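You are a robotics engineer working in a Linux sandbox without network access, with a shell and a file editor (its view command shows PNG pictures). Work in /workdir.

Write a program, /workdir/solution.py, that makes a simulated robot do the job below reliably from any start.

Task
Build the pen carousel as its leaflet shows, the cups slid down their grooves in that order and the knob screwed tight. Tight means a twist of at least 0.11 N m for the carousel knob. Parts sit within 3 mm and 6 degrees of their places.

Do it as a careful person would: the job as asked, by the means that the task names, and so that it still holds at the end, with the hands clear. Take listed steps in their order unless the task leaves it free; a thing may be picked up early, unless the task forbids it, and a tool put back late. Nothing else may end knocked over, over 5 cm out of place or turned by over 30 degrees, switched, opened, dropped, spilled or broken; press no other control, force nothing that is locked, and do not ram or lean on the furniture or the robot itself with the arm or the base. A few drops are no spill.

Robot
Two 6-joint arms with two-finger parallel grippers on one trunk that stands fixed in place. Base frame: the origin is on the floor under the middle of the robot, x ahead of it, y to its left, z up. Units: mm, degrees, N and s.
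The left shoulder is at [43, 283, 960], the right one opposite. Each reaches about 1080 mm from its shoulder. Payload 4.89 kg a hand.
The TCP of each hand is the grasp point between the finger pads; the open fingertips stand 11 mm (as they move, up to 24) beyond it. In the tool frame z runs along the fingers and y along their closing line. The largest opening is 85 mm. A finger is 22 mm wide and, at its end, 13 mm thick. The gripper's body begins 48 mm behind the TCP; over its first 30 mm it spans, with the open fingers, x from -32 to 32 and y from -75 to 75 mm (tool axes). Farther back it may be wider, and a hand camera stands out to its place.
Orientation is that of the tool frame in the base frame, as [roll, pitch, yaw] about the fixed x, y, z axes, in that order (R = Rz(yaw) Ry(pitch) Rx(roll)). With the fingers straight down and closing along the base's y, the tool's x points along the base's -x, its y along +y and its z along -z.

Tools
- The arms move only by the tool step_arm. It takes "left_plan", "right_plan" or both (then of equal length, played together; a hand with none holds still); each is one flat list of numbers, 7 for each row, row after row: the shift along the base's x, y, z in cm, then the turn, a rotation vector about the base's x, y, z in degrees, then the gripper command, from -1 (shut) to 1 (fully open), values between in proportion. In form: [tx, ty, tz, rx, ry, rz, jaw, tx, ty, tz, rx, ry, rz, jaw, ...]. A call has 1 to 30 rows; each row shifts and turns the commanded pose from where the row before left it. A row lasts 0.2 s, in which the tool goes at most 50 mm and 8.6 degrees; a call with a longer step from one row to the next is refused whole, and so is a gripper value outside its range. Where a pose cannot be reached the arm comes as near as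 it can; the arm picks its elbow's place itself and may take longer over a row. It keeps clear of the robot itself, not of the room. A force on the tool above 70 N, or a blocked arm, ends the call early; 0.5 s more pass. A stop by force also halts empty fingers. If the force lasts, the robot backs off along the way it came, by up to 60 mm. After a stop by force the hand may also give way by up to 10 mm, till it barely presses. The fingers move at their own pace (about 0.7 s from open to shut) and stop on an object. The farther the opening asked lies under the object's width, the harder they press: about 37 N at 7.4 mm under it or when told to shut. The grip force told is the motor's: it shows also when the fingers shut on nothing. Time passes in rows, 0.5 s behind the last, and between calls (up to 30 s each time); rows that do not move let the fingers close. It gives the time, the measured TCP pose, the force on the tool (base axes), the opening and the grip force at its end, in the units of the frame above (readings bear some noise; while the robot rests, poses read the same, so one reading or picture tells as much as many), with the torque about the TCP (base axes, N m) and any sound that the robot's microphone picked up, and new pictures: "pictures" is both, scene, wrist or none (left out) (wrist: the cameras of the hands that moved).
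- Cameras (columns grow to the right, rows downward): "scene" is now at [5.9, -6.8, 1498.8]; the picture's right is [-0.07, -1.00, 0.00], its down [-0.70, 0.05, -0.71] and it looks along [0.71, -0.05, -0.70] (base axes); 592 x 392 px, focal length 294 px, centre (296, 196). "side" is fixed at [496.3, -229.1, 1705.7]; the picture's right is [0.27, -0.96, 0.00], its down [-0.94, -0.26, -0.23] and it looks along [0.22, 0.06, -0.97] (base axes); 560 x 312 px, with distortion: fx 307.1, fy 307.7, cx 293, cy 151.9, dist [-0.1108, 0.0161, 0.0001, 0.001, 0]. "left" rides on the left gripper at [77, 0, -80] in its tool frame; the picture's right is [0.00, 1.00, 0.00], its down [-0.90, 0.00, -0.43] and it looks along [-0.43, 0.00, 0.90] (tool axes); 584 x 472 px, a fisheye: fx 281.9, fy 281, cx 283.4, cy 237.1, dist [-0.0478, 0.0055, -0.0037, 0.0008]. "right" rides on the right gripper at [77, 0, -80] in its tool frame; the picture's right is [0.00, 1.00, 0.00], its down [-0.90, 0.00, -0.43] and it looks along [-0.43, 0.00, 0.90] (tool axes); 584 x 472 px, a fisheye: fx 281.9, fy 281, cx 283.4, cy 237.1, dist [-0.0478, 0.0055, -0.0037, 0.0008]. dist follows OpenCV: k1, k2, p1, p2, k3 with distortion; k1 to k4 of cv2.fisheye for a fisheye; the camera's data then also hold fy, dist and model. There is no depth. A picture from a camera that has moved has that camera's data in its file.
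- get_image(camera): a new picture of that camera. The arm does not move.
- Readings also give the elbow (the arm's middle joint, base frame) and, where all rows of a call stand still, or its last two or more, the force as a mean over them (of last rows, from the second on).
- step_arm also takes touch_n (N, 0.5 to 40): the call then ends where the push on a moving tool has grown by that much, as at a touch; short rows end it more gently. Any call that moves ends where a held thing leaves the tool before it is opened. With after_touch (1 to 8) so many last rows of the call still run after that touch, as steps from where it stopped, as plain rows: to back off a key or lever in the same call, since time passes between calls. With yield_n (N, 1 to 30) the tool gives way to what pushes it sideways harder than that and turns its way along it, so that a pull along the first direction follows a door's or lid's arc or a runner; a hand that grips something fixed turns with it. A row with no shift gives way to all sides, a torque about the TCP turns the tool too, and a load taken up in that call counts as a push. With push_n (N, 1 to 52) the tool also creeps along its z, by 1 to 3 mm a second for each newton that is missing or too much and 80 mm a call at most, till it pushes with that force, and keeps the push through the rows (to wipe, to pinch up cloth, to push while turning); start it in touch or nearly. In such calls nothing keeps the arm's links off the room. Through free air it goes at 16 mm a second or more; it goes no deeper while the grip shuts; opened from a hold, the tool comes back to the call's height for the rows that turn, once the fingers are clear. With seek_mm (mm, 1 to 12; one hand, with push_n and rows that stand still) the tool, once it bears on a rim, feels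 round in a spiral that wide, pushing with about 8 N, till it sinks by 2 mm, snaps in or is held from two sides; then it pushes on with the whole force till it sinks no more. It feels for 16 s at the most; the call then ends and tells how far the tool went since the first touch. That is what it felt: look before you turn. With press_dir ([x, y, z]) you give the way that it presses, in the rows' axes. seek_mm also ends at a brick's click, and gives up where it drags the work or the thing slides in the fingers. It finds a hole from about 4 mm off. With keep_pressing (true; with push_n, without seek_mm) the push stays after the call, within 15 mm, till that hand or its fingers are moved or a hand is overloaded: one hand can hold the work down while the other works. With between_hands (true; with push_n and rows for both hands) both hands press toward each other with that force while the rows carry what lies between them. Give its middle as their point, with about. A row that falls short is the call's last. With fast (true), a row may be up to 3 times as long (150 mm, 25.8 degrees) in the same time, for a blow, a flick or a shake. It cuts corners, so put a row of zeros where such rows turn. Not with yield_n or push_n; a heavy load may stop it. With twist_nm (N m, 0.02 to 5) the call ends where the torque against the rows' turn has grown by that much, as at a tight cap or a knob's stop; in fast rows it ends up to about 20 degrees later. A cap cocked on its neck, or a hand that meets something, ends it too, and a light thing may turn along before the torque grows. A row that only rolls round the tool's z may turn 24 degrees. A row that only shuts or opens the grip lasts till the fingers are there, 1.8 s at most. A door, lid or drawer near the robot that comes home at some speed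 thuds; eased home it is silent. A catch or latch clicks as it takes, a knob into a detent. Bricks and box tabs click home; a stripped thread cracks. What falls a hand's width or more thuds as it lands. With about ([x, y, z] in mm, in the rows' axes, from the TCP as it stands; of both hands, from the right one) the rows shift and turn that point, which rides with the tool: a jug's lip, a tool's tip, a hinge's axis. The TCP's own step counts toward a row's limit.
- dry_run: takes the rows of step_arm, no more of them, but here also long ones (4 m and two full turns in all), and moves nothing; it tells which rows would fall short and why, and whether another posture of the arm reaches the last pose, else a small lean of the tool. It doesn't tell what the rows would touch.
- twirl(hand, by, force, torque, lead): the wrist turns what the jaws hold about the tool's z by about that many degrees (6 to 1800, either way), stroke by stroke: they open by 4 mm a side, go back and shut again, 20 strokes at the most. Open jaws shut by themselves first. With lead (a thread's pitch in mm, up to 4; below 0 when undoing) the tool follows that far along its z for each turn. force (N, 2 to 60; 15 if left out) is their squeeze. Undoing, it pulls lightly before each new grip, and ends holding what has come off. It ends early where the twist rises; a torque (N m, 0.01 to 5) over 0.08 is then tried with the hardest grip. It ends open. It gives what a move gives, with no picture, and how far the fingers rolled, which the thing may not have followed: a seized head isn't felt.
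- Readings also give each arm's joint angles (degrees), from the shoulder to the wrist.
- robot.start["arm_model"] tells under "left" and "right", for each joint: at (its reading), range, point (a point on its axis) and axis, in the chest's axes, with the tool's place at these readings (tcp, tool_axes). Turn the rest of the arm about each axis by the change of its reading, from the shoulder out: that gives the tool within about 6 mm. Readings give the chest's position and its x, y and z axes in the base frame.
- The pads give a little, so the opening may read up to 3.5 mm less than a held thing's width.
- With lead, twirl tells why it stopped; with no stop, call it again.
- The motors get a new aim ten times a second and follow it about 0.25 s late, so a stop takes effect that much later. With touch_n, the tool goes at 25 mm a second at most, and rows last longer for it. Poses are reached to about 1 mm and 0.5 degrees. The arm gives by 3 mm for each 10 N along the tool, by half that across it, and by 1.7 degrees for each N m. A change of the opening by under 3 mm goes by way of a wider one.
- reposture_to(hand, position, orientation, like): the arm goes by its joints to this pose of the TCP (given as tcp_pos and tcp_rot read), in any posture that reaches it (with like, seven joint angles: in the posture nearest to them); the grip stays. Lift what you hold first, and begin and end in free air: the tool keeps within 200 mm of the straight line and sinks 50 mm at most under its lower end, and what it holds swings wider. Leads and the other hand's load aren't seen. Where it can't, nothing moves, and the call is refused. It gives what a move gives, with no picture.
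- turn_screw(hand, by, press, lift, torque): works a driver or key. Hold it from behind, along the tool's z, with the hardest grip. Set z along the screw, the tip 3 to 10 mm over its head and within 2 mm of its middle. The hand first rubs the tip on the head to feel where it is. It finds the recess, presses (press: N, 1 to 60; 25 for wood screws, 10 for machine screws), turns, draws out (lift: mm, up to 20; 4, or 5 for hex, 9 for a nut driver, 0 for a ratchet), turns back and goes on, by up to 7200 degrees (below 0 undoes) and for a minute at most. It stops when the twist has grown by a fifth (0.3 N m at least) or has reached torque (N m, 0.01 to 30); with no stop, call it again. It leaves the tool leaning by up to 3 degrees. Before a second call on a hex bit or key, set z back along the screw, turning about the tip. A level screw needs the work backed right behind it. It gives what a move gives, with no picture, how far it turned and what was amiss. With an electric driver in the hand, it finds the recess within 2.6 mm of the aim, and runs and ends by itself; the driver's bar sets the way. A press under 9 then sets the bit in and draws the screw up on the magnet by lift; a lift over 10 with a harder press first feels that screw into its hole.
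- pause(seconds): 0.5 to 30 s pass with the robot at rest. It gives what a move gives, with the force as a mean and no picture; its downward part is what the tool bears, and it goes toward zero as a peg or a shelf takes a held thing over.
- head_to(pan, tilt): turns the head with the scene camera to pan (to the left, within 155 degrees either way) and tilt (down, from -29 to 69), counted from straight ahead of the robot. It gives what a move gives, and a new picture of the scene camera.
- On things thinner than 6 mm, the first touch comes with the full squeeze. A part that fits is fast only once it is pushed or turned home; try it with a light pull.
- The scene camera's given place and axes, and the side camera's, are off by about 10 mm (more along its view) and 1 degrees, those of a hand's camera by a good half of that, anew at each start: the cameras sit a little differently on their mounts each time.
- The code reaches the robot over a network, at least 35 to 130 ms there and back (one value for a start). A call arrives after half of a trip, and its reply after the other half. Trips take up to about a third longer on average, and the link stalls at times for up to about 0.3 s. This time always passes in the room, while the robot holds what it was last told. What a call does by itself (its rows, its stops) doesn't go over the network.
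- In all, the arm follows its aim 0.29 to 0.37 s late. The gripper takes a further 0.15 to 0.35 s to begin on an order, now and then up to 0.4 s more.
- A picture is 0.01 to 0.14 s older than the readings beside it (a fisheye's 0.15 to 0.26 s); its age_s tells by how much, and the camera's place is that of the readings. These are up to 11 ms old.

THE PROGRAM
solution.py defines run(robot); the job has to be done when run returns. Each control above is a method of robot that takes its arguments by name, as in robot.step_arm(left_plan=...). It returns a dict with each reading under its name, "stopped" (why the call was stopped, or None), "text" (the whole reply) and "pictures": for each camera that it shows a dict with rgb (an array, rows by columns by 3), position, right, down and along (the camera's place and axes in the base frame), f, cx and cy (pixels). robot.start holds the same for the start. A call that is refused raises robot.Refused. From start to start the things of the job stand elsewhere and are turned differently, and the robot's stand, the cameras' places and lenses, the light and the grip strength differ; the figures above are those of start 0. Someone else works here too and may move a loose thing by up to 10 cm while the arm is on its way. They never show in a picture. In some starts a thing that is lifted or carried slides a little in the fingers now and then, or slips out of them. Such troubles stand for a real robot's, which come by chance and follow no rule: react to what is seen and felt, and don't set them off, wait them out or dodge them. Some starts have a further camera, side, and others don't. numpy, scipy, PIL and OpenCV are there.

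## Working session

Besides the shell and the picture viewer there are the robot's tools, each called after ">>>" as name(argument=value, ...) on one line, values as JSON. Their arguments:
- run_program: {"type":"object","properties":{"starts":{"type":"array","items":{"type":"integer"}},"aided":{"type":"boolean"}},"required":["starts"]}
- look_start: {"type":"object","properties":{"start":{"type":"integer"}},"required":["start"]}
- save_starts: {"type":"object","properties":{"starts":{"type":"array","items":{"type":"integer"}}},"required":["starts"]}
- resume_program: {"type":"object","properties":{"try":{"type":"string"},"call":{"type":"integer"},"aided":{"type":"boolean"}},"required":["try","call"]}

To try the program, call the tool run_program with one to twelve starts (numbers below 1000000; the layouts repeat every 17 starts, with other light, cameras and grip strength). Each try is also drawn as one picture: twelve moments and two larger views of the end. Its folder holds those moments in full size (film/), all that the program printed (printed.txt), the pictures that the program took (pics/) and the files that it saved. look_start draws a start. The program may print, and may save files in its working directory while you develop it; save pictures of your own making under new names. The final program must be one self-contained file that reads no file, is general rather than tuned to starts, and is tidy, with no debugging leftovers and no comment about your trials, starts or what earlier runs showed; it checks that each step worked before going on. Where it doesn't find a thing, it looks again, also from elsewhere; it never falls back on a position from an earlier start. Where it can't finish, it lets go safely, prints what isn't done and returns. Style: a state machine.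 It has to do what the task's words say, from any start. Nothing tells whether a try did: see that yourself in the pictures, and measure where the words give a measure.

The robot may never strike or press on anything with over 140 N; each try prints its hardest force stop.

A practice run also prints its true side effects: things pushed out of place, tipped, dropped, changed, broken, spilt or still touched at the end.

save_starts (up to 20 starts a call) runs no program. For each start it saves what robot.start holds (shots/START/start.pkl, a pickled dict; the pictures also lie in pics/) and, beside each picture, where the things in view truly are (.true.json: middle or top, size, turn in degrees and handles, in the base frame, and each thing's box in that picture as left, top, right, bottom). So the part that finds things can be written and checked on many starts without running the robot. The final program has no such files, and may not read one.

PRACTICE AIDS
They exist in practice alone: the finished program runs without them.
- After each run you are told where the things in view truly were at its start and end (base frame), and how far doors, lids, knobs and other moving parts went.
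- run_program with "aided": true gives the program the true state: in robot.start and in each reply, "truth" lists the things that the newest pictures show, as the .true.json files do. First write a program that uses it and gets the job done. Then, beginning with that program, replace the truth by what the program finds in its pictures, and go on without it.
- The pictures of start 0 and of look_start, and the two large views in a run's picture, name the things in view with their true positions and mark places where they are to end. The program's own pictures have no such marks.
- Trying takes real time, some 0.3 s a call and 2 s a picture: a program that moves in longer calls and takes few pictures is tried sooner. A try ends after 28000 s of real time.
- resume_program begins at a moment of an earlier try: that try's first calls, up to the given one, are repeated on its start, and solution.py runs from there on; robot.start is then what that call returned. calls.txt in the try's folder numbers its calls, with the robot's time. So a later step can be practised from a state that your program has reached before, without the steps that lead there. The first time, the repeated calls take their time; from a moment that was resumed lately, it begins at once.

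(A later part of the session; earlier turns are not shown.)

```bash
cd /workdir && cat src/f_plan.py
```

```text
# ------------------------------------------------------------------ planning

LEAST_ROOM = 4
MOST_LEAN = 58
MOST_TIPPING = 108    # of a part, in one grip
SAFE_HEIGHT = 205     # of the TCP over the table: the fingers clear the post
BUILT_CAROUSEL = Shape([drum(PLATE_RADIUS, 0, FOOT_TOP + RING_HEIGHT + PLATE_TOP + CUP_HEIGHTS["red"])])


@dataclass
class Plan:
    cost: float
    arm: Arm
    part: Part
    grip: Pose          # the tool in the part's frame
    goal: Pose          # the part in the base frame
    mounts: bool        # on the carousel; else it is set down on the table


def lean(tool):
    """The fingers' angle from straight down."""
    return 180 - tool.tilt


def stood_up(pose):
    """The pose tipped toward upright as far as one grip can; from there the part falls onto its base."""
    return Pose(pose.p, turn(min(pose.tilt, MOST_TIPPING) * unit(np.cross(pose.R[:, 2], UP))) @ pose.R)


def grips(part):
    """The ways to take a part from above, as tool poses in the part's frame."""
    pose, tip = part.body.pose, fingertip(part.width)
    if not part.is_cup and pose.tilt > 30:
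        first = direction(pose.R.T @ np.cross(pose.R[:, 2], UP))
    else:
        first = 0
    heights = [part.grip]
    if part.is_cup and pose.tilt > 45:
        near_rim = CUP_HEIGHTS[part.colour] - part.depth
        heights = [part.depth] if pose.tilt > 140 else [near_rim, near_rim / 2]
    floor = part.body.skin[:, 2].min() + 1.5
    for height, angle in itertools.product(heights, range(0, 360, 90 if part.is_cup else 15)):
        closing = pose.R @ spin(first + angle)[:, 0]
        if abs(closing[2]) > 0.5:
            continue
        down = unit(closing[2] * closing - UP)
        for pitch in (0, 12, -12, 22, -22, 33, -33, 45, -45, 55, -55) if height == heights[0] else (0, 12, -12):
            R = np.stack([np.cross(closing, down), closing, down], 1) @ turn([0, -pitch, 0])
            tool = Pose(pose.world(height * UP) - (tip - part.depth) * R[:, 2], R)
            lowest = tool.world(grid([-11, 11], [-part.width / 2 - 13, part.width / 2 + 13], [tip]))[:, 2].min()
            yield pose.inverse() @ tool.shifted(max(0, floor - lowest) * UP)


def suits_mounting(part, grip):
    """The knob is turned by the wrist, which has to stand in line with it."""
    return lean(grip) < (3 if part.name == "knob" else 25)


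def hover(part, tool):
    """The tool's pose raised until the fingertips are well over the part."""
    return tool.shifted((part.body.skin[:, 2].max() + 45 - tool.p[2]) * UP)


def effort(arm, tool, raised):
    """What it costs an arm to work at a pose and at the raised one; infinite if it cannot."""
    if lean(tool) > MOST_LEAN or not (arm.reaches(tool) and arm.reaches(raised, spare=8)):
        return np.inf
    spare, roll, _, _ = arm.posture(raised)
    leaning = lean(tool) * (1.2 if tool.R[2, 0] < 0 else 1) + max(0, lean(tool) - 46)
    return leaning + 0.5 * max(0, 30 - spare) + 0.2 * max(0, abs(roll) - 120)


def crowding(room):
    return np.inf if room < LEAST_ROOM else 2 * max(0, 14 - room)


def serves(arm, place, height, spare):
    """Whether the arm reaches that high over a place with its fingers straight down."""
    return arm.spare(tool_pose(place + height * UP, 0)) > spare


@dataclass
class Planner:
    """Chooses what to move next, with which hand and grip, and where to."""
    table: Table
    arms: list
    yielding: tuple = ()     # parts that count as gone when another one is taken
    reserved: tuple = ()     # bodies and stances that a part which is set down has to keep clear of

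    def next_plan(self):
        """The part that is due and the plan for it or, if the hand cannot get at it, for what is in the way."""
        site = self.building_site()
        part, plan = self.plan_for_site(site)
        if plan or self.table.held:
            return part, plan
        plan = self.making_way(part, site)
        if plan is None and part is not self.table.base and part.body.gap(self.table.base.body) < 40:
            plan = self.plan_for_site(self.building_site(shunned=part))[1]
        return part, plan

    def making_way(self, part, site):
        """A plan for one of the parts without which there would be a plan for this one."""
        others = [other for other in self.table.lying if other is not part]
        wish = replace(self, yielding=others).plan_for_site(site)[1]
        if wish is None:
            return None
        stances = [Stance(wish.arm, pose @ wish.grip, part.opening, [part.body.at(pose)])
                   for pose in (part.body.pose, wish.goal)]
        blockers = [other for other in others if min(stance.gap(other.body) for stance in stances) < LEAST_ROOM]
        plans = (replace(self, reserved=stances).setting_down_plan(other, site) for other in blockers)
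        return next(filter(None, plans), None)

    def building_site(self, shunned=None):
        """The place nearest to the foot where one hand can do all the work, away from a part to be shunned."""
        table = self.table
        centre = np.r_[table.base.body.pose.p[:2], table.height]

        def workable(place, spare):
            return any(serves(arm, place, SAFE_HEIGHT + 10, CUP_ORBIT + spare) for arm in self.arms)

        def price(place):
            gaps = [(part.distance(place) - PLATE_RADIUS, 20 if part is shunned else 1) for part in table.lying]
            crowd = sum(150 * (gap < 5) + weight * max(0, 55 - gap) for gap, weight in gaps)
            return np.linalg.norm(place - centre) + crowd

        if workable(centre, 0 if table.built else 10) and shunned is None and table.held is not table.base:
            return centre
        sites = [place for place in table.places(FOOT_RADIUS - 15) if workable(place, 20)]
        return min(sites, key=price, default=centre)

    def is_in_the_way(self, part, site):
        """Whether the carousel, built on the site, would touch the part or keep the fingers from it."""
        table, gap = self.table, part.distance(site) - PLATE_RADIUS
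        if part.name in ("ring", "turntable") or part is table.loose[0]:
            return not table.stands_on(site) and gap < (5 if len(table.built) > 1 else FOOT_RADIUS + 8 - PLATE_RADIUS)
        if not 5 < gap < 80:
            return gap <= 5
        built, hand = Body(BUILT_CAROUSEL, Pose(site)), gripper_shape(round(part.opening))
        tools = (part.body.pose @ grip for grip in grips(part))
        return not any(min(effort(arm, tool, hover(part, tool)) for arm in self.arms) < 50
                       and built.gap(Body(hand, tool)) > LEAST_ROOM + 2 for tool in tools)

    def plan_for_site(self, site):
        """The part that is to be handled next for building on the site, and the plan for that, if there is one."""
        table = self.table
        blockers = [part for part in table.lying if self.is_in_the_way(part, site)]
        part = blockers[0] if blockers else table.loose[0] if table.stands_on(site) else table.base
        if part is table.base and table.held in (None, part) or table.held is table.base:
            goals = [(0, Pose(site, spin(angle) @ table.base.body.pose.upright)) for angle in range(0, 360, 30)]
            return table.base, self.best_plan(table.base, goals, False)
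        if blockers or table.held not in (None, part):
            return part, self.setting_down_plan(table.held or part, site)
        seats = [(0, seat) for seat in table.seats(part)]
        return part, self.best_plan(part, seats, True) or self.setting_down_plan(part, site, to_mount=True)

    def free_places(self, part, site, upright):
        """Groups of good places off the site, with their costs. For a part that is to stand, the group
        in reach of the hand that builds comes first; one that is to lie needs room around it."""
        table, shape = self.table, part.body.shape
        radius = np.linalg.norm(shape.skin[:, :2], axis=1).max() if upright else shape.radius - 15
        builder = max(self.arms, key=lambda arm: arm.spare(tool_pose(site + SAFE_HEIGHT * UP, 0)))
        others = np.vstack([*(body.skin for body in table.bodies(part)), table.clutter])
        choices, handy, remote = [], [], []
        for place in table.places(min(radius, 45) - 12):
            off_site = np.linalg.norm(place - site) - PLATE_RADIUS - radius
            gap = min(np.hypot(*(others - place)[:, :2].T).min() - radius, off_site)
            if gap > 8:
                way = np.hypot(*(place - part.body.middle)[:2])
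                choices.append((max(0, 45 - gap) + 2 * max(0, 60 - off_site) + 0.05 * way, place))
        for cost, place in sorted(choices, key=itemgetter(0)):
            group = remote if upright and not serves(builder, place, 160, 20) else handy
            if len(group) < (8 if upright else 16) and all(np.linalg.norm(place - other) > 45 for _, other in group):
                if all(thing.gap(Body(shape, Pose(place))) > 18 for thing in self.reserved):
                    group.append((cost, place))
        return [group for group in (handy, remote) if group]

    def ways_to_rest(self, part):
        """The orientations to set a part down in, best first: standing as in its seat, else on its side
        with its top toward the robot, from where a hand can stand it up."""
        pose = part.body.pose
        if pose.tilt > 140:
            return [turn([0, -90, 0]) @ spin(angle) for angle in (180, 0, 90, 270)]
        seat = self.table.seats(part)[0].upright if part is self.table.loose[0] else np.eye(3)
        standing = stood_up(pose).R if pose.tilt > MOST_TIPPING else seat
        return [standing] + [spin(180 - direction(pose.R[:, 2])) @ pose.R] * bool(pose.tilt > 80)

    def leads_on(self, part, goals):
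        """Those of the goals, all tilted alike, from which a hand can go on: to stand the part up or to mount it."""
        moved = replace(part, body=part.body.at(goals[0][1]))
        pairs = [(arm, grip) for arm in self.arms for grip in grips(moved)]
        if moved.body.pose.tilt > 45:
            ends = (moved.body.pose, stood_up(moved.body.pose))
            useful = [(arm, grip) for arm, grip in pairs if max(lean(pose @ grip) for pose in ends) < MOST_LEAN]
        else:
            seats = [(0, seat) for seat in self.table.seats(part)[:4]]
            useful = [(arm, grip) for arm, grip in pairs[::1 if part.is_cup else 3]
                      if suits_mounting(part, grip) and self.best_goal(moved, arm, grip, seats, True)]

        def suits(arm, tool):
            return (effort(arm, tool, hover(moved, tool)) < MOST_LEAN + 10
                    and self.table.room(Stance(arm, tool, moved.opening), but=[part]) > LEAST_ROOM + 3)

        return [(cost, pose) for cost, pose in goals if any(suits(arm, pose @ grip) for arm, grip in useful)]

    def setting_down_plan(self, part, site, to_mount=False):
        """Brings a part to a free place, upright if that can be done."""
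        shape = part.body.shape
        for R in self.ways_to_rest(part):
            upright = R[2, 2] > 0.7
            for places in self.free_places(part, site, upright):
                goals = [(cost + 0.3 * abs(angle) * part.is_cup, resting(shape, place, spin(angle) @ R, place[2]))
                         for cost, place in places for angle in range(-180, 180, 20)]
                if to_mount or not upright:
                    goals = self.leads_on(part, goals)
                if plan := self.best_plan(part, goals, False):
                    return plan
        return None

    def takings(self, part, mounts):
        """The hands and grips for a part with their costs, cheapest first. One that is held keeps its grip."""
        if self.table.held:
            return [(0, arm, arm.load.pose.inverse()) for arm in self.arms if arm.load]
        takings = []
        for arm, grip in itertools.product(self.arms, grips(part)):
            tool, sees_tongue = part.body.pose @ grip, part.is_cup and grip.R[0, 0] < -0.5
            if not mounts or suits_mounting(part, grip):
                cost = effort(arm, tool, hover(part, tool)) + 10 * (not sees_tongue) + 3 * arm.parked
                takings.append((cost, arm, grip))
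        return sorted(takings, key=itemgetter(0))

    def best_goal(self, part, arm, grip, goals, mounts, limit=np.inf):
        """The cheapest of the goals (cost, pose) for a hand and its grip, if any costs less than the limit.
        It is best if the wrist rolls little and, on the way to the carousel, if the camera leads."""
        table, start, best, ends = self.table, part.body.pose @ grip, None, []
        least, roll = min(goals, key=itemgetter(0))[0], arm.posture(start)[1]
        for cost, goal in goals:
            tool, rise = goal @ grip, table.height + part.entry + 20 - goal.p[2] if mounts else 50
            cost += effort(arm, tool, tool.shifted(rise * UP)) + 0.02 * abs(arm.posture(tool)[1] - roll) - least
            cost += 5 * (1 - tool.R[:, 0] @ unit((tool.p - start.p) * [1, 1, 0])) * (mounts and not part.is_cup)
            ends.append((cost, goal))
        absent = [other for other in table.parts if other.name == part.name or mounts and other in self.yielding]
        for cost, goal in sorted(ends, key=itemgetter(0))[:24]:
            if cost >= limit:
                break
            lowest = goal.shifted(mounts * part.glide * UP)
            cost += crowding(table.room(Stance(arm, lowest @ grip, part.opening), but=absent))
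            if cost < limit and (mounts or all(part.body.at(goal).gap(o) > LEAST_ROOM for o in table.bodies(*absent))):
                best, limit = (cost, goal), cost
        return best

    def best_plan(self, part, goals, mounts):
        """The cheapest hand, grip and goal; None if there is none."""
        best = None
        for cost, arm, grip in self.takings(part, mounts) if goals else []:
            limit = best.cost if best else np.inf
            if cost >= limit - 4:
                break
            if not arm.load:
                cost += crowding(self.table.room(Stance(arm, part.body.pose @ grip, part.opening), but=self.yielding))
            if cost < limit and (end := self.best_goal(part, arm, grip, goals, mounts, limit - cost)):
                best = Plan(cost + end[0], arm, part, grip, end[1], mounts)
        return best


# ------------------------------------------------------------------ ways through the air

def is_free(table, arm, tool):
    """Whether there is room for the hand, and for its load even if that slides down in the fingers."""
    roomy = table.room(Stance(arm, tool, arm.width, arm.carried(tool))) > (14 if arm.load else 25)
    return roomy and all(load.gap(body) > 0 for load in arm.carried(tool.shifted(-18 * UP)) for body in table.bodies())


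def lowest_way(table, arm, goal, bend):
    """The legs of a way up, across and on to the goal, bent sideways and no higher than is needed to keep
    clear, also of what is lost. A load stays low for as long as it can. None if there is no such way."""
    def lifted(tool, height):
        return arm.drawn_in(Pose([*tool.p[:2], height], tool.R), 3)

    start, stride = arm.aim, 22 if arm.load else 40
    aside = bend * np.cross(UP, unit((goal.p - start.p) * [1, 1, 0]))
    track = arm.line(start, Pose([*goal.p[:2], start.p[2]], goal.R), stride)
    track = [tool.shifted(np.sin(angle) * aside) for tool, angle in zip(track, np.linspace(0, np.pi, len(track)))]
    hang = max(tool.p[2] - Stance(arm, tool, arm.width, arm.carried(tool)).bottom for tool in (start, goal))
    unknown = [table.height + np.ptp(part.plain.skin[:, 2]) + hang + 30 for part in table.lost]
    height, heights = max([start.p[2], 0 if arm.load else goal.p[2], *unknown]), []
    for tool in track:
        while not is_free(table, arm, lifted(tool, height)):
            height += 12
            if height > table.height + 450:
                return None
        heights.append(height)
    climb = np.argmax(np.arange(len(track)) * (height - np.array(heights))) if arm.load else 0
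    low = [lifted(tool, heights[climb]) for tool in track[:climb + 1]] if climb else [start]
    high = [lifted(tool, height) for tool in track[climb:]]
    legs = [arm.line(start, low[0], stride), low, arm.line(low[-1], high[0], stride), high,
            arm.line(high[-1], goal, stride)]
    return [[arm.drawn_in(tool, 3) for tool in leg] for leg in legs if np.linalg.norm(leg[-1].step_from(leg[0])) > 0.5]


def risk(table, arm, leg):
    """The length of a leg, weighted by how bad a fall of the load would be."""
    return sum(np.linalg.norm(b.step_from(a)) * table.peril(load)
               for a, b in zip(leg, leg[1:]) for load in arm.carried(b))


def route(table, arm, goal):
    """The legs of the safest way to the goal."""
    span = np.hypot(*(goal.p - arm.aim.p)[:2])
    bends = span * np.array([0, 0.2, -0.2, 0.4, -0.4]) if arm.load and span > 80 else [0]
    ways = [way for bend in bends if (way := lowest_way(table, arm, goal, bend)) is not None]
    if not ways:
        raise Trouble("there is no free way")
    return min(ways, key=lambda way: sum(risk(table, arm, leg) for leg in way))


def viewpoints(arm, target, distance, pitches):
    """Tool poses that look at a target from all sides."""
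    return [arm.drawn_in(arm.viewpoint(target, distance, heading, pitch), 10)
            for heading in range(0, 360, 30) for pitch in pitches]


def vantage(table, choices, merit, earlier=(), onward=None):
    """Out of the choices (arm, tool), the free one whose view has most merit and is unlike the earlier ones.
    With a load it should lie on a safe way to where the tool goes next."""
    def worth(choice):
        arm, tool = choice
        view = arm.imagine(tool)
        novelty = min([1, *(ramp(np.linalg.norm(view.camera.p - other.camera.p), 0, 150) for other in earlier)])
        way = np.linalg.norm(tool.step_from(arm.tool)) + 300 * arm.parked
        if onward:
            below = Pose([*tool.p[:2], min(tool.p[2], arm.tool.p[2] + 25)], tool.R)
            above = Pose([*tool.p[:2], max(tool.p[2], onward.p[2])], tool.R)
            stops = [Pose([*arm.tool.p[:2], below.p[2]], tool.R), below, above, onward]
            way += 0.7 * sum(risk(table, arm, arm.line(a, b, 40)) for a, b in zip(stops, stops[1:]))
        return merit(view) * novelty * np.exp(-way / 2000)

    choices = [(arm, tool) for arm, tool in choices if arm.reaches(tool) and is_free(table, arm, tool)]
    if not choices:
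        raise Trouble("there is no free place to look from")
    return max(choices, key=worth)
```

```bash
cd /workdir && cat src/g_job.py; cat dev/harness.py
```

```text
# ------------------------------------------------------------------ the job

SURVEY = ((480, 0, 0), (380, -80, 5), (430, 0, 28), (380, 80, 5), (360, 170, -5))    # distance, heading, pitch
PROBES = [(0, 0), (0, 0), (1.3, 0), (0, 1.3), (0, -1.3), (-1.3, 0), (1.5, 1.8), (1.5, -1.8), (-1.5, 1.8), (-1.5, -1.8)]
DOVETAIL_PLAY = 1.5      # a tongue finds its groove best this far outside its final place
TIGHT = 0.2              # N m
MOST_SLIDE = 11          # mm or degrees, of a part in the fingers
MOST_TROUBLES, MOST_STATES = 20, 300


class Job:
    """The state machine. Each state is a method that returns the next state."""

    def __init__(self, robot):
        self.robot, readings = robot, dict(robot.start)
        self.arms = [Arm(robot, name, readings) for name in ("left", "right")]
        self.arm = self.arms[0]      # the one at work
        self.table = Table()
        self.plan = None
        self.views = []              # of the carousel, while a part is being put on it
        self.load_seen = False       # whether the last look showed the held part
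        self.searches = Counter()

    def run(self):
        state, troubles = self.survey, 0
        for _ in range(MOST_STATES):
            try:
                state = state()
            except (Trouble, self.robot.Refused) as trouble:
                print(f"{state.__name__}: {trouble}")
                troubles += 1
                state = self.recover if troubles < MOST_TROUBLES else None
            if state is None:
                break
        self.withdraw()
        for part in self.table.loose:
            print(f"Not done: the {part.name} is not in its place.")
        if not self.table.loose:
            print("The carousel is built and its knob is tight.")

    # ---- moving and looking

    def travel(self, arm, goal):
        for leg in route(self.table, arm, goal):
            arm.follow(leg)

    def park(self, arm):
        if not arm.parked:
            self.travel(arm, tool_pose([480, 520 * arm.side, 1080], 0))
            arm.parked = True

    def go(self, arm, goal):
        """Brings a hand to a pose, with the other arm out of its way."""
        for other in self.arms:
            if other is not arm:
                self.park(other)
        self.arm, arm.parked = arm, False
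        self.travel(arm, goal)

    def look(self):
        view = self.arm.look(self.table.height)
        self.load_seen = self.arm.load is not None and self.arm.measure_load(view)
        return view

    def look_from(self, choices, merit, earlier=(), onward=None):
        self.go(*vantage(self.table, choices, merit, earlier, onward))
        return self.look()

    def look_all_over(self):
        views = []
        for arm in sorted(self.arms, key=lambda arm: arm.parked):
            target = np.array([780, 145 * arm.side - 55, self.table.height + 10])
            for distance, heading, pitch in SURVEY:
                self.go(arm, arm.drawn_in(arm.viewpoint(target, distance, -arm.side * heading, pitch)))
                views.append(self.look())
        return views

    def wanted(self):
        """The lost parts that are needed now or have not been sought yet."""
        return [part for part in self.table.lost if part in self.table.parts[:2] or not self.searches[part]]

    def holding(self, pose):
        """The tool pose that gives the held part this pose."""
        return pose @ self.arm.load.pose.inverse()

    def held_pose(self):
        return self.arm.tool @ self.arm.load.pose

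    def touch(self):
        """The force that tells that the held part rests; a heavy one shakes the readings more."""
        return 4 + 0.4 * min(abs(self.arm.force[2]), 15)

    def check_load(self):
        slide = (self.arm.load.pose @ self.plan.grip).step_from(Pose())
        if not self.load_seen or np.abs(slide).max() > MOST_SLIDE:
            raise Trouble(f"the {self.plan.part.name} does not sit in the fingers as it did")

    def planner(self, **options):
        if self.table.held:
            self.table.held.body, = self.arm.carried(self.arm.tool)
        return Planner(self.table, self.arms, **options)

    def let_go(self):
        """Opens the hand and draws it up; where the part is then remains to be seen."""
        arm, part = self.arm, self.table.held
        part.body, part.lost = part.body.at(self.held_pose()), True
        arm.load = self.table.held = None
        arm.set_opening(part.opening)
        arm.rise(max(60, hover(part, arm.tool).p[2] - arm.tool.p[2]))

    # ---- states that find things and decide

    def survey(self):
        self.table.calibrate(self.look_all_over(), [arm.mount for arm in self.arms])
        return self.choose

    def choose(self):
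        table = self.table
        if not table.surroundings:
            return self.survey
        if not table.loose:
            return None
        if self.wanted():
            return self.seek
        if not (table.held or table.loose[0].facing_is_known):
            return self.examine
        part, self.plan = self.planner().next_plan()
        if self.plan is None:
            part.lost = part is not table.held
            raise Trouble(f"there is no way to handle the {part.name}")
        return self.carry if table.held else self.approach

    def seek(self):
        """Looks for a lost part: from where the hand is, from round its last place, then everywhere."""
        table, part = self.table, self.wanted()[0]
        self.searches[part] += 1
        views = [self.look()]
        while part.body and len(views) < 5:
            if self.find(part, views[-3:]):
                return self.choose
            middle = np.r_[part.body.middle[:2], table.height + 30]
            area = middle + np.vstack([radius * circle_points(12) for radius in (30, 70, 110)])
            if table.held:
                above = np.r_[middle[:2], self.arm.tool.p[2] - self.held_pose().p[2] + table.height + POST_TOP + 40]
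                choices = [(self.arm, Pose(above + shift, self.arm.tool.R)) for shift in square_of_shifts(150, 50)]
            else:
                choices = [(arm, tool) for arm in self.arms for tool in viewpoints(arm, middle, 360, (0, 15))]
            views.append(self.look_from(choices, lambda view: view.shows(area, table.bodies()).mean(), views))
        if table.held:
            raise Trouble(f"the {part.name} cannot be found with a full hand")
        views = self.look_all_over()
        for lost in table.lost:
            self.find(lost, views)
        if part.lost and self.searches[part] > 3:
            print(f"The {part.name} cannot be found.")
            return None
        return self.choose

    def find(self, part, views):
        """Tells whether the views show the part in its seat, near its last pose or somewhere else.
        One that was let go at its seat is looked at from three sides before it is sought elsewhere;
        one that has fallen onto the carousel may have turned or shifted it."""
        table, base, last = self.table, self.table.base, part.body
        due = part is table.loose[0] and part.name != "knob" and last is not None
        if due and (seat := table.seated(part, views)):
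            table.mounted(part, seat)
            print(f"The {part.name} is in its place.")
        elif due and len(views) < 3 and any(np.linalg.norm(seat.p - last.pose.p) < 8 for seat in table.seats(part)):
            return False
        elif not (last and table.track(part, views)):
            if not table.locate(part, views, tumbled=True):
                return False
            if last and part is not base and not base.lost and base.distance(last.middle) < part.plain.radius:
                table.track(base, views)
        self.searches[part] = 0
        return True

    def examine(self):
        """Looks at the next cup from a new side to learn where its tongue is."""
        table, part = self.table, self.table.loose[0]
        tongues = [Body(tongue_shape(part.colour), part.body.pose @ facing) for facing in facings(part.colour)]
        chances = np.exp(part.votes - part.votes[0])

        def merit(view):
            slant = np.linalg.norm(np.cross(unit(part.body.middle - view.camera.p), part.body.pose.R[:, 2]))
            shown = [len(view.outline(tongue, table.bodies())[0]) for tongue in tongues]
            return ramp(slant, 0.2, 0.6) * ramp(slant, 1.2, 0.8) * chances @ shown

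        choices = [(arm, tool) for arm in self.arms for distance in (240, 320)
                   for tool in viewpoints(arm, part.body.middle, distance, (0, 20))]
        part.close_views.append(self.look_from(choices, merit, part.close_views))
        table.track(part, part.close_views[-1:])
        return self.choose

    # ---- states that move a part

    def approach(self):
        table, plan, part = self.table, self.plan, self.plan.part
        planned = part.body.pose
        self.go(plan.arm, hover(part, planned @ plan.grip))
        self.arm.set_opening(part.opening)
        view = self.look()
        table.review(view)
        if not table.track(part, [view]):
            print(f"The {part.name} is not where it was.")
            return self.choose
        if np.abs(part.body.pose.step_from(planned)).max() > 5 or (plan.mounts and not part.facing_is_known):
            return self.choose
        return self.take

    def take(self):
        arm, part = self.arm, self.plan.part
        tool = part.body.pose @ self.plan.grip
        part.lost = True
        if arm.move(tool, stride=8, touch_n=5):
            if arm.tool.p[2] > tool.p[2] + 3:
                raise Trouble(f"the fingers met something above the {part.name}")
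            tool = tool.shifted((arm.tool.p[2] + 1 - tool.p[2]) * UP)
        arm.settle(tool)
        arm.set_opening(0)
        if not -4.5 < arm.width - part.width < (8 if part.is_cup else 3):
            raise Trouble(f"the fingers did not close on the {part.name}")
        arm.load = part.body.at(arm.tool.inverse() @ part.body.pose)
        self.table.held, part.lost = part, False
        if self.table.is_on_post(part):
            return self.screw
        arm.rise(8, stride=2)
        return self.carry

    def carry(self):
        """Takes the part over its goal; on the way to the carousel it looks where that stands now."""
        table, plan, base = self.table, self.plan, self.table.base
        if not plan.mounts:
            self.go(self.arm, self.holding(plan.goal.shifted(25 * UP)))
            return self.set_down
        gate, lifts = self.gate(), (10 - plan.part.entry, 0, 45)
        choices = [(self.arm, gate.shifted(shift + lift * UP)) for shift in square_of_shifts(135, 45) for lift in lifts]

        def merit(view):
            points = view.outline(base.body, table.bodies(base))[0]
            points = points[points[:, 2] > table.height + (FOOT_TOP + 20) * (len(table.built) > 1)]
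            return (np.linalg.norm(points - view.camera.p, axis=1) ** -0.5).sum()

        self.views = [self.look_from(choices, merit, onward=gate)]
        self.check_load()
        return self.mate if self.follow_base() else self.choose

    def follow_base(self):
        """Measures the carousel anew and moves the goal with it; tells whether the plan still holds."""
        base = self.table.base
        before, goal = base.body.pose, self.plan.goal
        if not self.table.track(base, self.views):
            print("The carousel is not where it was.")
            return False
        self.plan.goal = base.body.pose @ before.inverse() @ goal
        return np.abs(self.plan.goal.step_from(goal)).max() < 10

    def at_entry(self, height, offset=(0, 0)):
        """The tool pose that holds the part that high over where it meets its mate."""
        goal, part = self.plan.goal, self.plan.part
        place = goal.world([offset[0] + DOVETAIL_PLAY * part.is_cup, offset[1], part.entry - part.seat.p[2]])
        return self.holding(Pose(place + height * UP, goal.upright))

    def gate(self):
        """Where the way through the air ends: over the post or, clear of the neighbours, before the groove."""
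        return self.at_entry(20, (16 * self.plan.part.is_cup, 0))

    def depth(self):
        return self.at_entry(0).p[2] - self.arm.tool.p[2]

    def mate(self):
        """Lines the part up and feels for the post or the groove, from beside if need be."""
        arm, part = self.arm, self.plan.part
        needed = 1.5 if part.name == "knob" else 3.5
        self.go(arm, self.gate())
        for offset in PROBES:
            arm.move(self.at_entry(8), stride=10)
            self.views[1:] = [self.look()]
            self.check_load()
            if not self.follow_base():
                arm.rise(20)
                return self.choose
            arm.settle(self.at_entry(4, offset))
            for _ in range(3):
                arm.move(arm.aim.shifted((self.depth() - 7) * UP), stride=0.6, touch_n=2.5)
                if self.depth() > -2:
                    break
            if self.depth() > needed:
                return self.screw if part.name == "knob" else self.slide
            arm.rise(self.depth() + 8, stride=5)
        raise Trouble(f"the {part.name} does not go on")

    def slide(self):
        """Slides the part down to its seat, or as far as the hand has room, and lets it go."""
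        table, arm, part = self.table, self.arm, self.plan.part
        tool = self.holding(Pose(self.plan.goal.p, self.plan.goal.upright))
        if not part.is_cup:
            tool = Pose([*arm.aim.p[:2], tool.p[2]], arm.aim.R)
        end = tool.shifted(-2 * UP)
        while end.p[2] < arm.tool.p[2] and table.room(Stance(arm, end, part.opening)) < LEAST_ROOM - 1:
            end = end.shifted(2 * UP)
        for _ in range(4):
            if not arm.move(end, stride=4, touch_n=8) or arm.tool.p[2] < end.p[2] + 4:
                break
            give = np.clip(0.15 * arm.force, -1, 1) * [1, 1, 0]
            arm.move(arm.aim.shifted(give + 2 * UP))
            end = end.shifted(give)
        self.let_go()
        return self.choose

    def set_down(self):
        arm, goal = self.arm, self.plan.goal
        self.look()
        touch = self.touch()
        if not arm.move(self.holding(goal.shifted(10 * UP)), stride=5, touch_n=touch + 1):
            arm.move(self.holding(goal.shifted(-3 * UP)), stride=1, touch_n=touch)
        if self.load_seen and self.held_pose().p[2] > goal.p[2] + 6:
            raise Trouble("something is in the way on the table")
        self.let_go()
        return self.choose

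    def twirl(self, angle, **options):
        """Turns the knob on its thread; tells whether it resisted with the torque asked for."""
        arm, knob = self.arm, self.table.loose[0]
        arm.load = self.table.held = None
        arm.opening, knob.lost = knob.opening, True
        lead = float(np.sign(angle) * THREAD_PITCH)
        return "torque asked for" in arm.call("twirl", hand=arm.name, by=angle, lead=lead, **options)

    def centre_on_knob(self):
        """Measures the knob and centres the open hand on it; gives its height over its seat."""
        table, arm, knob = self.table, self.arm, self.table.loose[0]
        if not table.track(knob, [self.look()], spread=ON_POST):
            raise Trouble("the knob is not seen on the post")
        grip = knob.body.pose.p + (knob.grip + fingertip(knob.width) - knob.depth) * UP
        arm.settle(tool_pose(grip, direction(arm.tool.R[:, 1]) - 90))
        return knob.body.pose.p[2] - table.height - KNOB_SEAT

    def screw(self):
        """Turns the knob down its thread, two turns at a time, until it is tight."""
        table, knob = self.table, self.table.loose[0]
        knob.body = knob.body.at(Pose(self.held_pose().p))
        for _ in range(7):
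            resists = self.twirl(720, force=15, torque=TIGHT)
            gap = self.centre_on_knob()
            if resists and gap < THREAD_LENGTH / 2:
                table.mounted(knob, table.seats(knob)[0])
                return self.choose
            if resists:
                break
        print(f"The knob does not get tight, {gap:.0f} mm above its seat.")
        return self.unscrew

    def unscrew(self):
        """Takes the knob off the post again, to be put on afresh."""
        table, arm, knob = self.table, self.arm, self.table.loose[0]
        for _ in range(7):
            self.twirl(-720, force=30)
            if arm.width < knob.width + 3:
                arm.opening = 0
                grasp = Pose([0, 0, knob.grip + fingertip(knob.width) - knob.depth], FINGERS_DOWN)
                arm.load, table.held, knob.lost = knob.body.at(grasp), knob, False
                raise Trouble("the knob had to be taken off again")
            self.centre_on_knob()
        raise Trouble("the knob does not come off")

    # ---- states for when something has gone wrong

    def recover(self):
        """Draws the hand up. A part that is still in it is set down, to be taken afresh."""
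        table, arm, part = self.table, self.arm, self.table.held
        if not part:
            arm.set_opening(max(arm.opening, min(arm.width + SPREAD, WIDE_OPEN)))
            arm.rise(max(1, table.height + SAFE_HEIGHT - arm.tool.p[2]))
            return self.choose
        if arm.width > part.width - 6:
            planner = self.planner(reserved=[] if self.plan.mounts else [part.body.at(self.plan.goal)])
            if part is table.base:
                plan = planner.next_plan()[1]
            else:
                plan = planner.setting_down_plan(part, table.base.body.pose.p)
            if plan:
                self.plan = plan
                return self.carry
            self.lower()
        self.let_go()
        return self.choose

    def lower(self):
        """Lowers the held part until it rests on something."""
        arm = self.arm
        arm.move(arm.aim.shifted((self.table.height - 30 - self.held_pose().p[2]) * UP), stride=4, touch_n=self.touch())

    def withdraw(self):
        """Sets down what the hand still holds and takes the hands clear."""
        for step in [self.lower, self.let_go] * bool(self.table.held) + [partial(self.park, arm) for arm in self.arms]:
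            try:
                step()
            except (Trouble, self.robot.Refused) as trouble:
                print(f"While taking the hands clear: {trouble}")


def run(robot):
    Job(robot).run()


# ---- development harness (not part of the final program)
import pickle, time, io, traceback, builtins, functools
np.set_printoptions(precision=2, suppress=True, linewidth=220)
LOG = open('trace.txt', 'w')
def print(*a):
    builtins.print(*a, file=LOG); LOG.flush()
TRUE_NAMES = {'foot': 'carousel foot', 'ring': 'bearing ring', 'turntable': 'carousel turntable', 'knob': 'carousel knob',
              **{c + ' cup': c + ' pen cup' for c in CUP_HEIGHTS}}
class Recorder:
    def __init__(s, robot):
        s.robot, s.start, s.Refused = robot, robot.start, robot.Refused
        s.file = open('log.pkl', 'wb'); s.truth = {}; s.n = 0; s.t = 0; s.dump('start', {}, robot.start)
    def dump(s, name, kw, reply):
        if name in ('get_image', 'start'):
            for t in reply.get('truth') or []: s.truth[t['name']] = dict(t, n=s.n)
        r = dict(reply); s.t = r.get('time', s.t)
        if r.get('pictures'):
            r['pictures'] = {k: dict(p, rgb=cv2.imencode('.png', p['rgb'])[1].tobytes()) for k, p in r['pictures'].items()}
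        pickle.dump((name, kw, r), s.file); s.file.flush()
    def __getattr__(s, name):
        def call(**kw):
            reply = getattr(s.robot, name)(**kw); s.n += 1; s.dump(name, kw, reply)
            if s.t > 1700: raise SystemError('too long')
            if 'left the tool' in (reply.get('stopped') or ''): REC['watch'] = REC['job'].table.held and REC['job'].table.held.name
            if name == 'get_image' and REC.get('watch'):
                t = s.truth.get(TRUE_NAMES[REC['watch']])
                if t and t['n'] == s.n: print('   LANDED', REC.pop('watch'), t['centre'], 'tilt', t['tilt'], 'from axis %.0f' % np.hypot(*(t['centre'] - REC['job'].table.base.body.pose.p)[:2]), 'call', s.n)
            for key in ('heard', 'out of reach', 'fingers rolled'):
                if key in reply['text']: print('   #', s.n, [l[:150] for l in reply['text'].split('\n') if key in l])
            if name == 'step_arm' and 'touch_n' in kw or name == 'twirl':
                h = kw.get('hand') or ('left' if 'left_plan' in kw else 'right'); j = REC['job']
                print('   #', s.n, name, kw.get('touch_n', ''), 'STOP' if reply['stopped'] else '', reply[h + '_tcp_pos'], 'F', reply[h + '_wrist_force'], 'M', reply[h + '_moment'],
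                      'depth %.1f' % (j.table.height + j.plan.part.entry - (Pose(reply[h + '_tcp_pos'], j.arm.tool.R) @ j.arm.load.pose).p[2]) if j.arm.load else '')
            return reply
        return call
REC = {}
def truth_of(part):
    name = part.name
    if name == 'foot' and len(REC['job'].table.built) > 1: name = 'turntable'
    t = REC['r'].truth.get(TRUE_NAMES[name])
    return t if t and t['n'] >= REC['r'].n - 1 else None
def versus(part, pose):
    t = truth_of(part)
    if not t: return ''
    own = {'foot': POST_TOP / 2, 'ring': 4.5, 'turntable': 56, 'knob': 12.7}
    if part.is_cup: c = pose.world([-3, 0, CUP_HEIGHTS[part.colour] / 2])
    elif part.name == 'foot' and len(REC['job'].table.built) > 1: c = pose.world([0, 0, 56 + 24.7])
    else: c = pose.world([0, 0, own[part.name]])
    y = wrap(direction(pose.R[:, 0]) - t['yaw'])
    if not part.is_cup: y = (y + 45) % 90 - 45 if part.period else 0
    return 'ERR %s yaw %.1f tilt %.1f/%s' % ((c - t['centre']).round(1), y, pose.tilt, t['tilt'])
def wrap_method(cls, name, after):
    f = getattr(cls, name)
    @functools.wraps(f)
    def g(*a, **k):
        out = f(*a, **k); after(out, *a, **k); return out
    setattr(cls, name, g)
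def state_logger(name):
    f = getattr(Job, name)
    @functools.wraps(f)
    def g(s):
        t0 = time.process_time()
        if name != 'choose': print('[%d t=%.0f] %s' % (REC['r'].n, REC['r'].t, name), s.arm.name, s.plan.part.name if s.plan and name not in ('seek', 'examine') else [p.name for p in s.table.lost])
        out = f(s)
        if name in ('choose', 'recover') and out and out.__name__ in ('approach', 'carry'):
            p = s.plan; a = p.part.body.pose @ p.grip; b = p.goal @ p.grip
            print('   plan %s %s mounts=%s cost %.0f lean %.0f->%.0f roll %.0f->%.0f from' % (p.arm.name, p.part.name, p.mounts, p.cost, lean(a), lean(b), p.arm.posture(a)[1], p.arm.posture(b)[1]), p.part.body.pose.p.round(), 'to', p.goal.p.round(), 'cpu %.1f' % (time.process_time() - t0))
        return out
    setattr(Job, name, g)
for _n in 'survey choose seek examine approach take carry mate slide set_down screw recover inspect unscrew'.split():
    if hasattr(Job, _n): state_logger(_n)
_es, _cs = edge_support, colour_support
REC['support'] = np.zeros(2)
def edge_support(*a, **k):
    REC['support'] = np.array([_es(*a, **k), -1]); return REC['support'][0]
def colour_support(*a, **k):
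    REC['support'][1] = _cs(*a, **k); return REC['support'][1]
wrap_method(Table, 'track', lambda out, s, part, *a, **k: print('   track', part.name, out, REC['support'], part.body.pose.p, versus(part, part.body.pose), part.votes.round(1) if part.is_cup else ''))
wrap_method(Table, 'locate', lambda out, s, part, *a, **k: print('   locate', part.name, out, *((part.body.pose.p, 'tilt %.0f' % part.body.pose.tilt, versus(part, part.body.pose), part.votes.round(1) if part.is_cup else '') if out else ())))
wrap_method(Table, 'calibrate', lambda out, s, v, m: print('   table', s.height, [x.pose.p for x in m]))
_fit = fit
def fit(bodies, views, priors, *a, **k):
    _fit(bodies, views, priors, *a, **k); REC['step'] = bodies[0].pose.step_from(priors[bodies[0]].pose)
wrap_method(Table, 'seated', lambda out, s, part, v: print('   seated', part.name, out is not None, REC['support'], REC['step']))
wrap_method(Arm, 'measure_load', lambda out, s, v: print('   load', out, REC['support'], 'at', s.load.pose.p, 'step', REC['step'], 'w', s.width, versus(REC['job'].table.held, v.pose @ s.load.pose)))
def run(robot):
    robot = REC['r'] = Recorder(robot); job = REC['job'] = Job(robot)
    try: job.run()
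    except Exception: print(traceback.format_exc())
    print('END t=%.0f calls %d cpu %.0f' % (robot.t, robot.n, time.process_time()))
    builtins.print('built', len(job.table.built), 't', robot.t)
import copy
class Dumper(pickle.Pickler):
    def persistent_id(s, o): return o.__name__ if isinstance(o, type) and o in (Table, Part, Body, Shape, Solid, Pose, Arm, Mount) else None
_next_plan = Planner.next_plan
def next_plan(s):
    out = _next_plan(s); table, arms = s.table, s.arms
    if out[1] is None or not out[1].mounts:
        bare = [copy.copy(a) for a in arms]
        for a in bare: a.robot = None; a.lens = dict(a.lens, rgb=a.lens['rgb'][..., :0]); a.readings = {k: v for k, v in a.readings.items() if k != 'pictures'}
        keep = [(p, p.close_views) for p in table.parts + table.built]
        for p, _ in keep: p.close_views = []
        try:
            with open('plan_%d.pkl' % REC['r'].n, 'wb') as f: Dumper(f).dump((table, bare))
        except Exception as e: print('no dump', e)
        for p, v in keep: p.close_views = v
    return out
Planner.next_plan = next_plan
wrap_method(Job, 'look_from', lambda out, s, *a, **k: s.arm.load and print('   vantage load at', s.held_pose().p.round(), 'goal', s.plan.goal.p.round(), 'from', s.plan.part.body.pose.p.round()))
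```

```bash
cd /workdir && grep -n "knob" runs/030_start192/trace.txt | head -60; sed -n '/approach.*knob/,$p' runs/030_start192/trace.txt | head -120 | cut -c1-220
```

```text
1:[0 t=0] survey left ['foot', 'ring', 'turntable', 'red cup', 'yellow cup', 'teal cup', 'blue cup', 'knob']
9:   locate knob True [592.27 218.67 729.67] tilt 0  
121:   plan right knob mounts=True cost 21 lean 0->0 roll 109->102 from [592. 219. 730.] to [766. -79. 869.] cpu 0.7
122:[237 t=418] approach right knob
123:   track knob True [0.78 0.87] [592.07 218.62 729.33]  
124:[243 t=427] take right knob
126:[247 t=435] carry right knob
130:[254 t=447] mate right knob
134:[262 t=463] screw right knob
138:   track knob False [ 0.08 -1.  ] [764.85 -78.01 875.17]  
139:screw: the knob is not seen on the post
140:[265 t=487] recover right knob
141:[266 t=489] seek right ['knob']
142:   track knob False [ 0.12 -1.  ] [764.85 -78.01 875.17]  
143:   locate knob False
144:   track knob False [-0.14 -1.  ] [764.85 -78.01 875.17]  
145:   locate knob False
146:   track knob False [ 0.09 -1.  ] [764.85 -78.01 875.17]  
147:   locate knob False
148:   track knob False [ 0.16 -1.  ] [764.85 -78.01 875.17]  
149:   locate knob False
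150:   track knob False [ 0.22 -1.  ] [764.85 -78.01 875.17]  
151:   locate knob False
152:[327 t=606] seek left ['knob']
153:   track knob False [ 0. -1.] [764.85 -78.01 875.17]  
154:   locate knob True [745.2  141.47 745.48] tilt 80  
156:   plan left knob mounts=False cost 125 lean 45->35 roll 98->102 from [745. 141. 745.] to [732. 148. 730.] cpu 6.7
157:[329 t=631] approach left knob
158:   track knob False [-0.02 -1.  ] [745.2  141.47 745.48]  
159:The knob is not where it was.
160:[335 t=655] seek left ['knob']
161:   track knob False [-0.01 -1.  ] [745.2  141.47 745.48]  
162:   locate knob False
163:   track knob False [-0. -1.] [745.2  141.47 745.48]  
164:   locate knob False
165:   track knob False [-0. -1.] [745.2  141.47 745.48]  
166:   locate knob False
167:   track knob False [ 0. -1.] [745.2  141.47 745.48]  
168:   locate knob False
169:   track knob False [ 0.09 -1.  ] [745.2  141.47 745.48]  
170:   locate knob False
171:[395 t=763] seek right ['knob']
172:   track knob False [ 0.12 -1.  ] [745.2  141.47 745.48]  
173:   locate knob False
174:   track knob False [ 0.07 -1.  ] [745.2  141.47 745.48]  
175:   locate knob False
176:   track knob False [ 0.04 -1.  ] [745.2  141.47 745.48]  
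177:   locate knob False
178:   track knob False [ 0.06 -1.  ] [745.2  141.47 745.48]  
179:   locate knob False
180:   track knob False [ 0.09 -1.  ] [745.2  141.47 745.48]  
181:   locate knob False
182:[456 t=900] seek left ['knob']
183:   track knob True [0.69 0.51] [742.35 155.81 746.35]  
184:   plan left knob mounts=False cost 120 lean 45->33 roll 96->99 from [742. 156. 746.] to [732. 160. 730.] cpu 6.0
185:[458 t=922] approach left knob
186:   track knob False [ 0. -1.] [742.35 155.81 746.35]  
187:The knob is not where it was.
188:[463 t=940] seek left ['knob']
189:   track knob False [-0. -1.] [742.35 155.81 746.35]  
[237 t=418] approach right knob
   track knob True [0.78 0.87] [592.07 218.62 729.33]  
[243 t=427] take right knob
   # 244 step_arm 5  [591.4, 218.5, 755.8] F [0.2, -0.4, 0.1] M [0.01, 0.01, 0.02] 
[247 t=435] carry right knob
   load True [0.59 0.87] at [-0.28  0.37 28.04] step [ 0.57 -1.69  1.89 -0.14 -0.16  0.  ] w 30.8 
   vantage load at [809.  56. 902.] goal [766. -79. 869.] from [592. 219. 729.]
   track foot True [0.82 0.56] [765.56 -77.56 730.66]  
[254 t=447] mate right knob
   load True [0.59 0.88] at [-0.32  0.36 28.03] step [ 0.86 -1.71  2.98  0.25  0.04 -0.  ] w 30.8 
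   track foot True [0.8  0.53] [765.67 -77.72 730.22]  
   # 262 step_arm 2.5 STOP [765.3, -78.1, 903.2] F [-1.6, 1.3, -1.5] M [0.06, 0.02, 0.02] depth 5.4
[262 t=463] screw right knob
   # 263 ['heard: thud']
   # 263 ['fingers rolled: 250.0']
   # 263 twirl  STOP [764.3, -78.9, 902.7] F [0.5, 0.0, 0.2] M [0.05, 0.03, 0.0] 
   track knob False [ 0.08 -1.  ] [764.85 -78.01 875.17]  
screw: the knob is not seen on the post
[265 t=487] recover right knob
[266 t=489] seek right ['knob']
   track knob False [ 0.12 -1.  ] [764.85 -78.01 875.17]  
   locate knob False
   track knob False [-0.14 -1.  ] [764.85 -78.01 875.17]  
   locate knob False
   track knob False [ 0.09 -1.  ] [764.85 -78.01 875.17]  
   locate knob False
   track knob False [ 0.16 -1.  ] [764.85 -78.01 875.17]  
   locate knob False
   track knob False [ 0.22 -1.  ] [764.85 -78.01 875.17]  
   locate knob False
[327 t=606] seek left ['knob']
   track knob False [ 0. -1.] [764.85 -78.01 875.17]  
   locate knob True [745.2  141.47 745.48] tilt 80  
   track foot True [0.85 0.65] [765.91 -78.21 729.54]  
   plan left knob mounts=False cost 125 lean 45->35 roll 98->102 from [745. 141. 745.] to [732. 148. 730.] cpu 6.7
[329 t=631] approach left knob
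   track knob False [-0.02 -1.  ] [745.2  141.47 745.48]  
The knob is not where it was.
[335 t=655] seek left ['knob']
   track knob False [-0.01 -1.  ] [745.2  141.47 745.48]  
   locate knob False
   track knob False [-0. -1.] [745.2  141.47 745.48]  
   locate knob False
   track knob False [-0. -1.] [745.2  141.47 745.48]  
   locate knob False
   track knob False [ 0. -1.] [745.2  141.47 745.48]  
   locate knob False
   track knob False [ 0.09 -1.  ] [745.2  141.47 745.48]  
   locate knob False
[395 t=763] seek right ['knob']
   track knob False [ 0.12 -1.  ] [745.2  141.47 745.48]  
   locate knob False
   track knob False [ 0.07 -1.  ] [745.2  141.47 745.48]  
   locate knob False
   track knob False [ 0.04 -1.  ] [745.2  141.47 745.48]  
   locate knob False
   track knob False [ 0.06 -1.  ] [745.2  141.47 745.48]  
   locate knob False
   track knob False [ 0.09 -1.  ] [745.2  141.47 745.48]  
   locate knob False
[456 t=900] seek left ['knob']
   track knob True [0.69 0.51] [742.35 155.81 746.35]  
   plan left knob mounts=False cost 120 lean 45->33 roll 96->99 from [742. 156. 746.] to [732. 160. 730.] cpu 6.0
[458 t=922] approach left knob
   track knob False [ 0. -1.] [742.35 155.81 746.35]  
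The knob is not where it was.
[463 t=940] seek left ['knob']
   track knob False [-0. -1.] [742.35 155.81 746.35]  
   locate knob False
   track knob False [ 0. -1.] [742.35 155.81 746.35]  
   locate knob False
   track knob False [ 0. -1.] [742.35 155.81 746.35]  
   locate knob False
   track knob False [-0. -1.] [742.35 155.81 746.35]  
   locate knob False
   track knob False [ 0.1 -1. ] [742.35 155.81 746.35]  
   locate knob False
[523 t=1044] seek right ['knob']
   track knob False [ 0.12 -1.  ] [742.35 155.81 746.35]  
   locate knob False
   track knob False [ 0.07 -1.  ] [742.35 155.81 746.35]  
   locate knob False
   track knob False [ 0.04 -1.  ] [742.35 155.81 746.35]  
   locate knob False
   track knob False [ 0.06 -1.  ] [742.35 155.81 746.35]  
   locate knob False
   track knob False [ 0.08 -1.  ] [742.35 155.81 746.35]  
   locate knob False
[583 t=1178] seek left ['knob']
   track knob True [0.7  0.41] [744.86 157.9  746.04]  
   plan left knob mounts=False cost 119 lean 45->32 roll 97->99 from [745. 158. 746.] to [732. 160. 730.] cpu 6.7
[585 t=1200] approach left knob
   track knob False [-0.04 -1.  ] [744.86 157.9  746.04]  
The knob is not where it was.
[590 t=1219] seek left ['knob']
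   track knob False [-0.03 -1.  ] [744.86 157.9  746.04]  
   locate knob False
   track knob False [-0.02 -1.  ] [744.86 157.9  746.04]  
   locate knob False
   track knob False [-0.01 -1.  ] [744.86 157.9  746.04]  
   locate knob False
   track knob False [-0. -1.] [744.86 157.9  746.04]  
   locate knob False
   track knob False [ 0.09 -1.  ] [744.86 157.9  746.04]  
   locate knob False
[650 t=1324] seek right ['knob']
   track knob False [ 0.15 -1.  ] [744.86 157.9  746.04]  
   locate knob False
   track knob False [ 0.09 -1.  ] [744.86 157.9  746.04]  
   locate knob False
   track knob False [ 0.06 -1.  ] [744.86 157.9  746.04]  
   locate knob False
   track knob False [ 0.06 -1.  ] [744.86 157.9  746.04]  
   locate knob False
   track knob False [ 0.09 -1.  ] [744.86 157.9  746.04]  
   locate knob False
[710 t=1460] seek left ['knob']
   track knob False [ 0. -1.] [744.86 157.9  746.04]  
   locate knob True [748.04 156.73 745.11] tilt 77  
   plan left knob mounts=False cost 121 lean 45->32 roll 99->98 from [748. 157. 745.] to [732. 160. 730.] cpu 7.6
```

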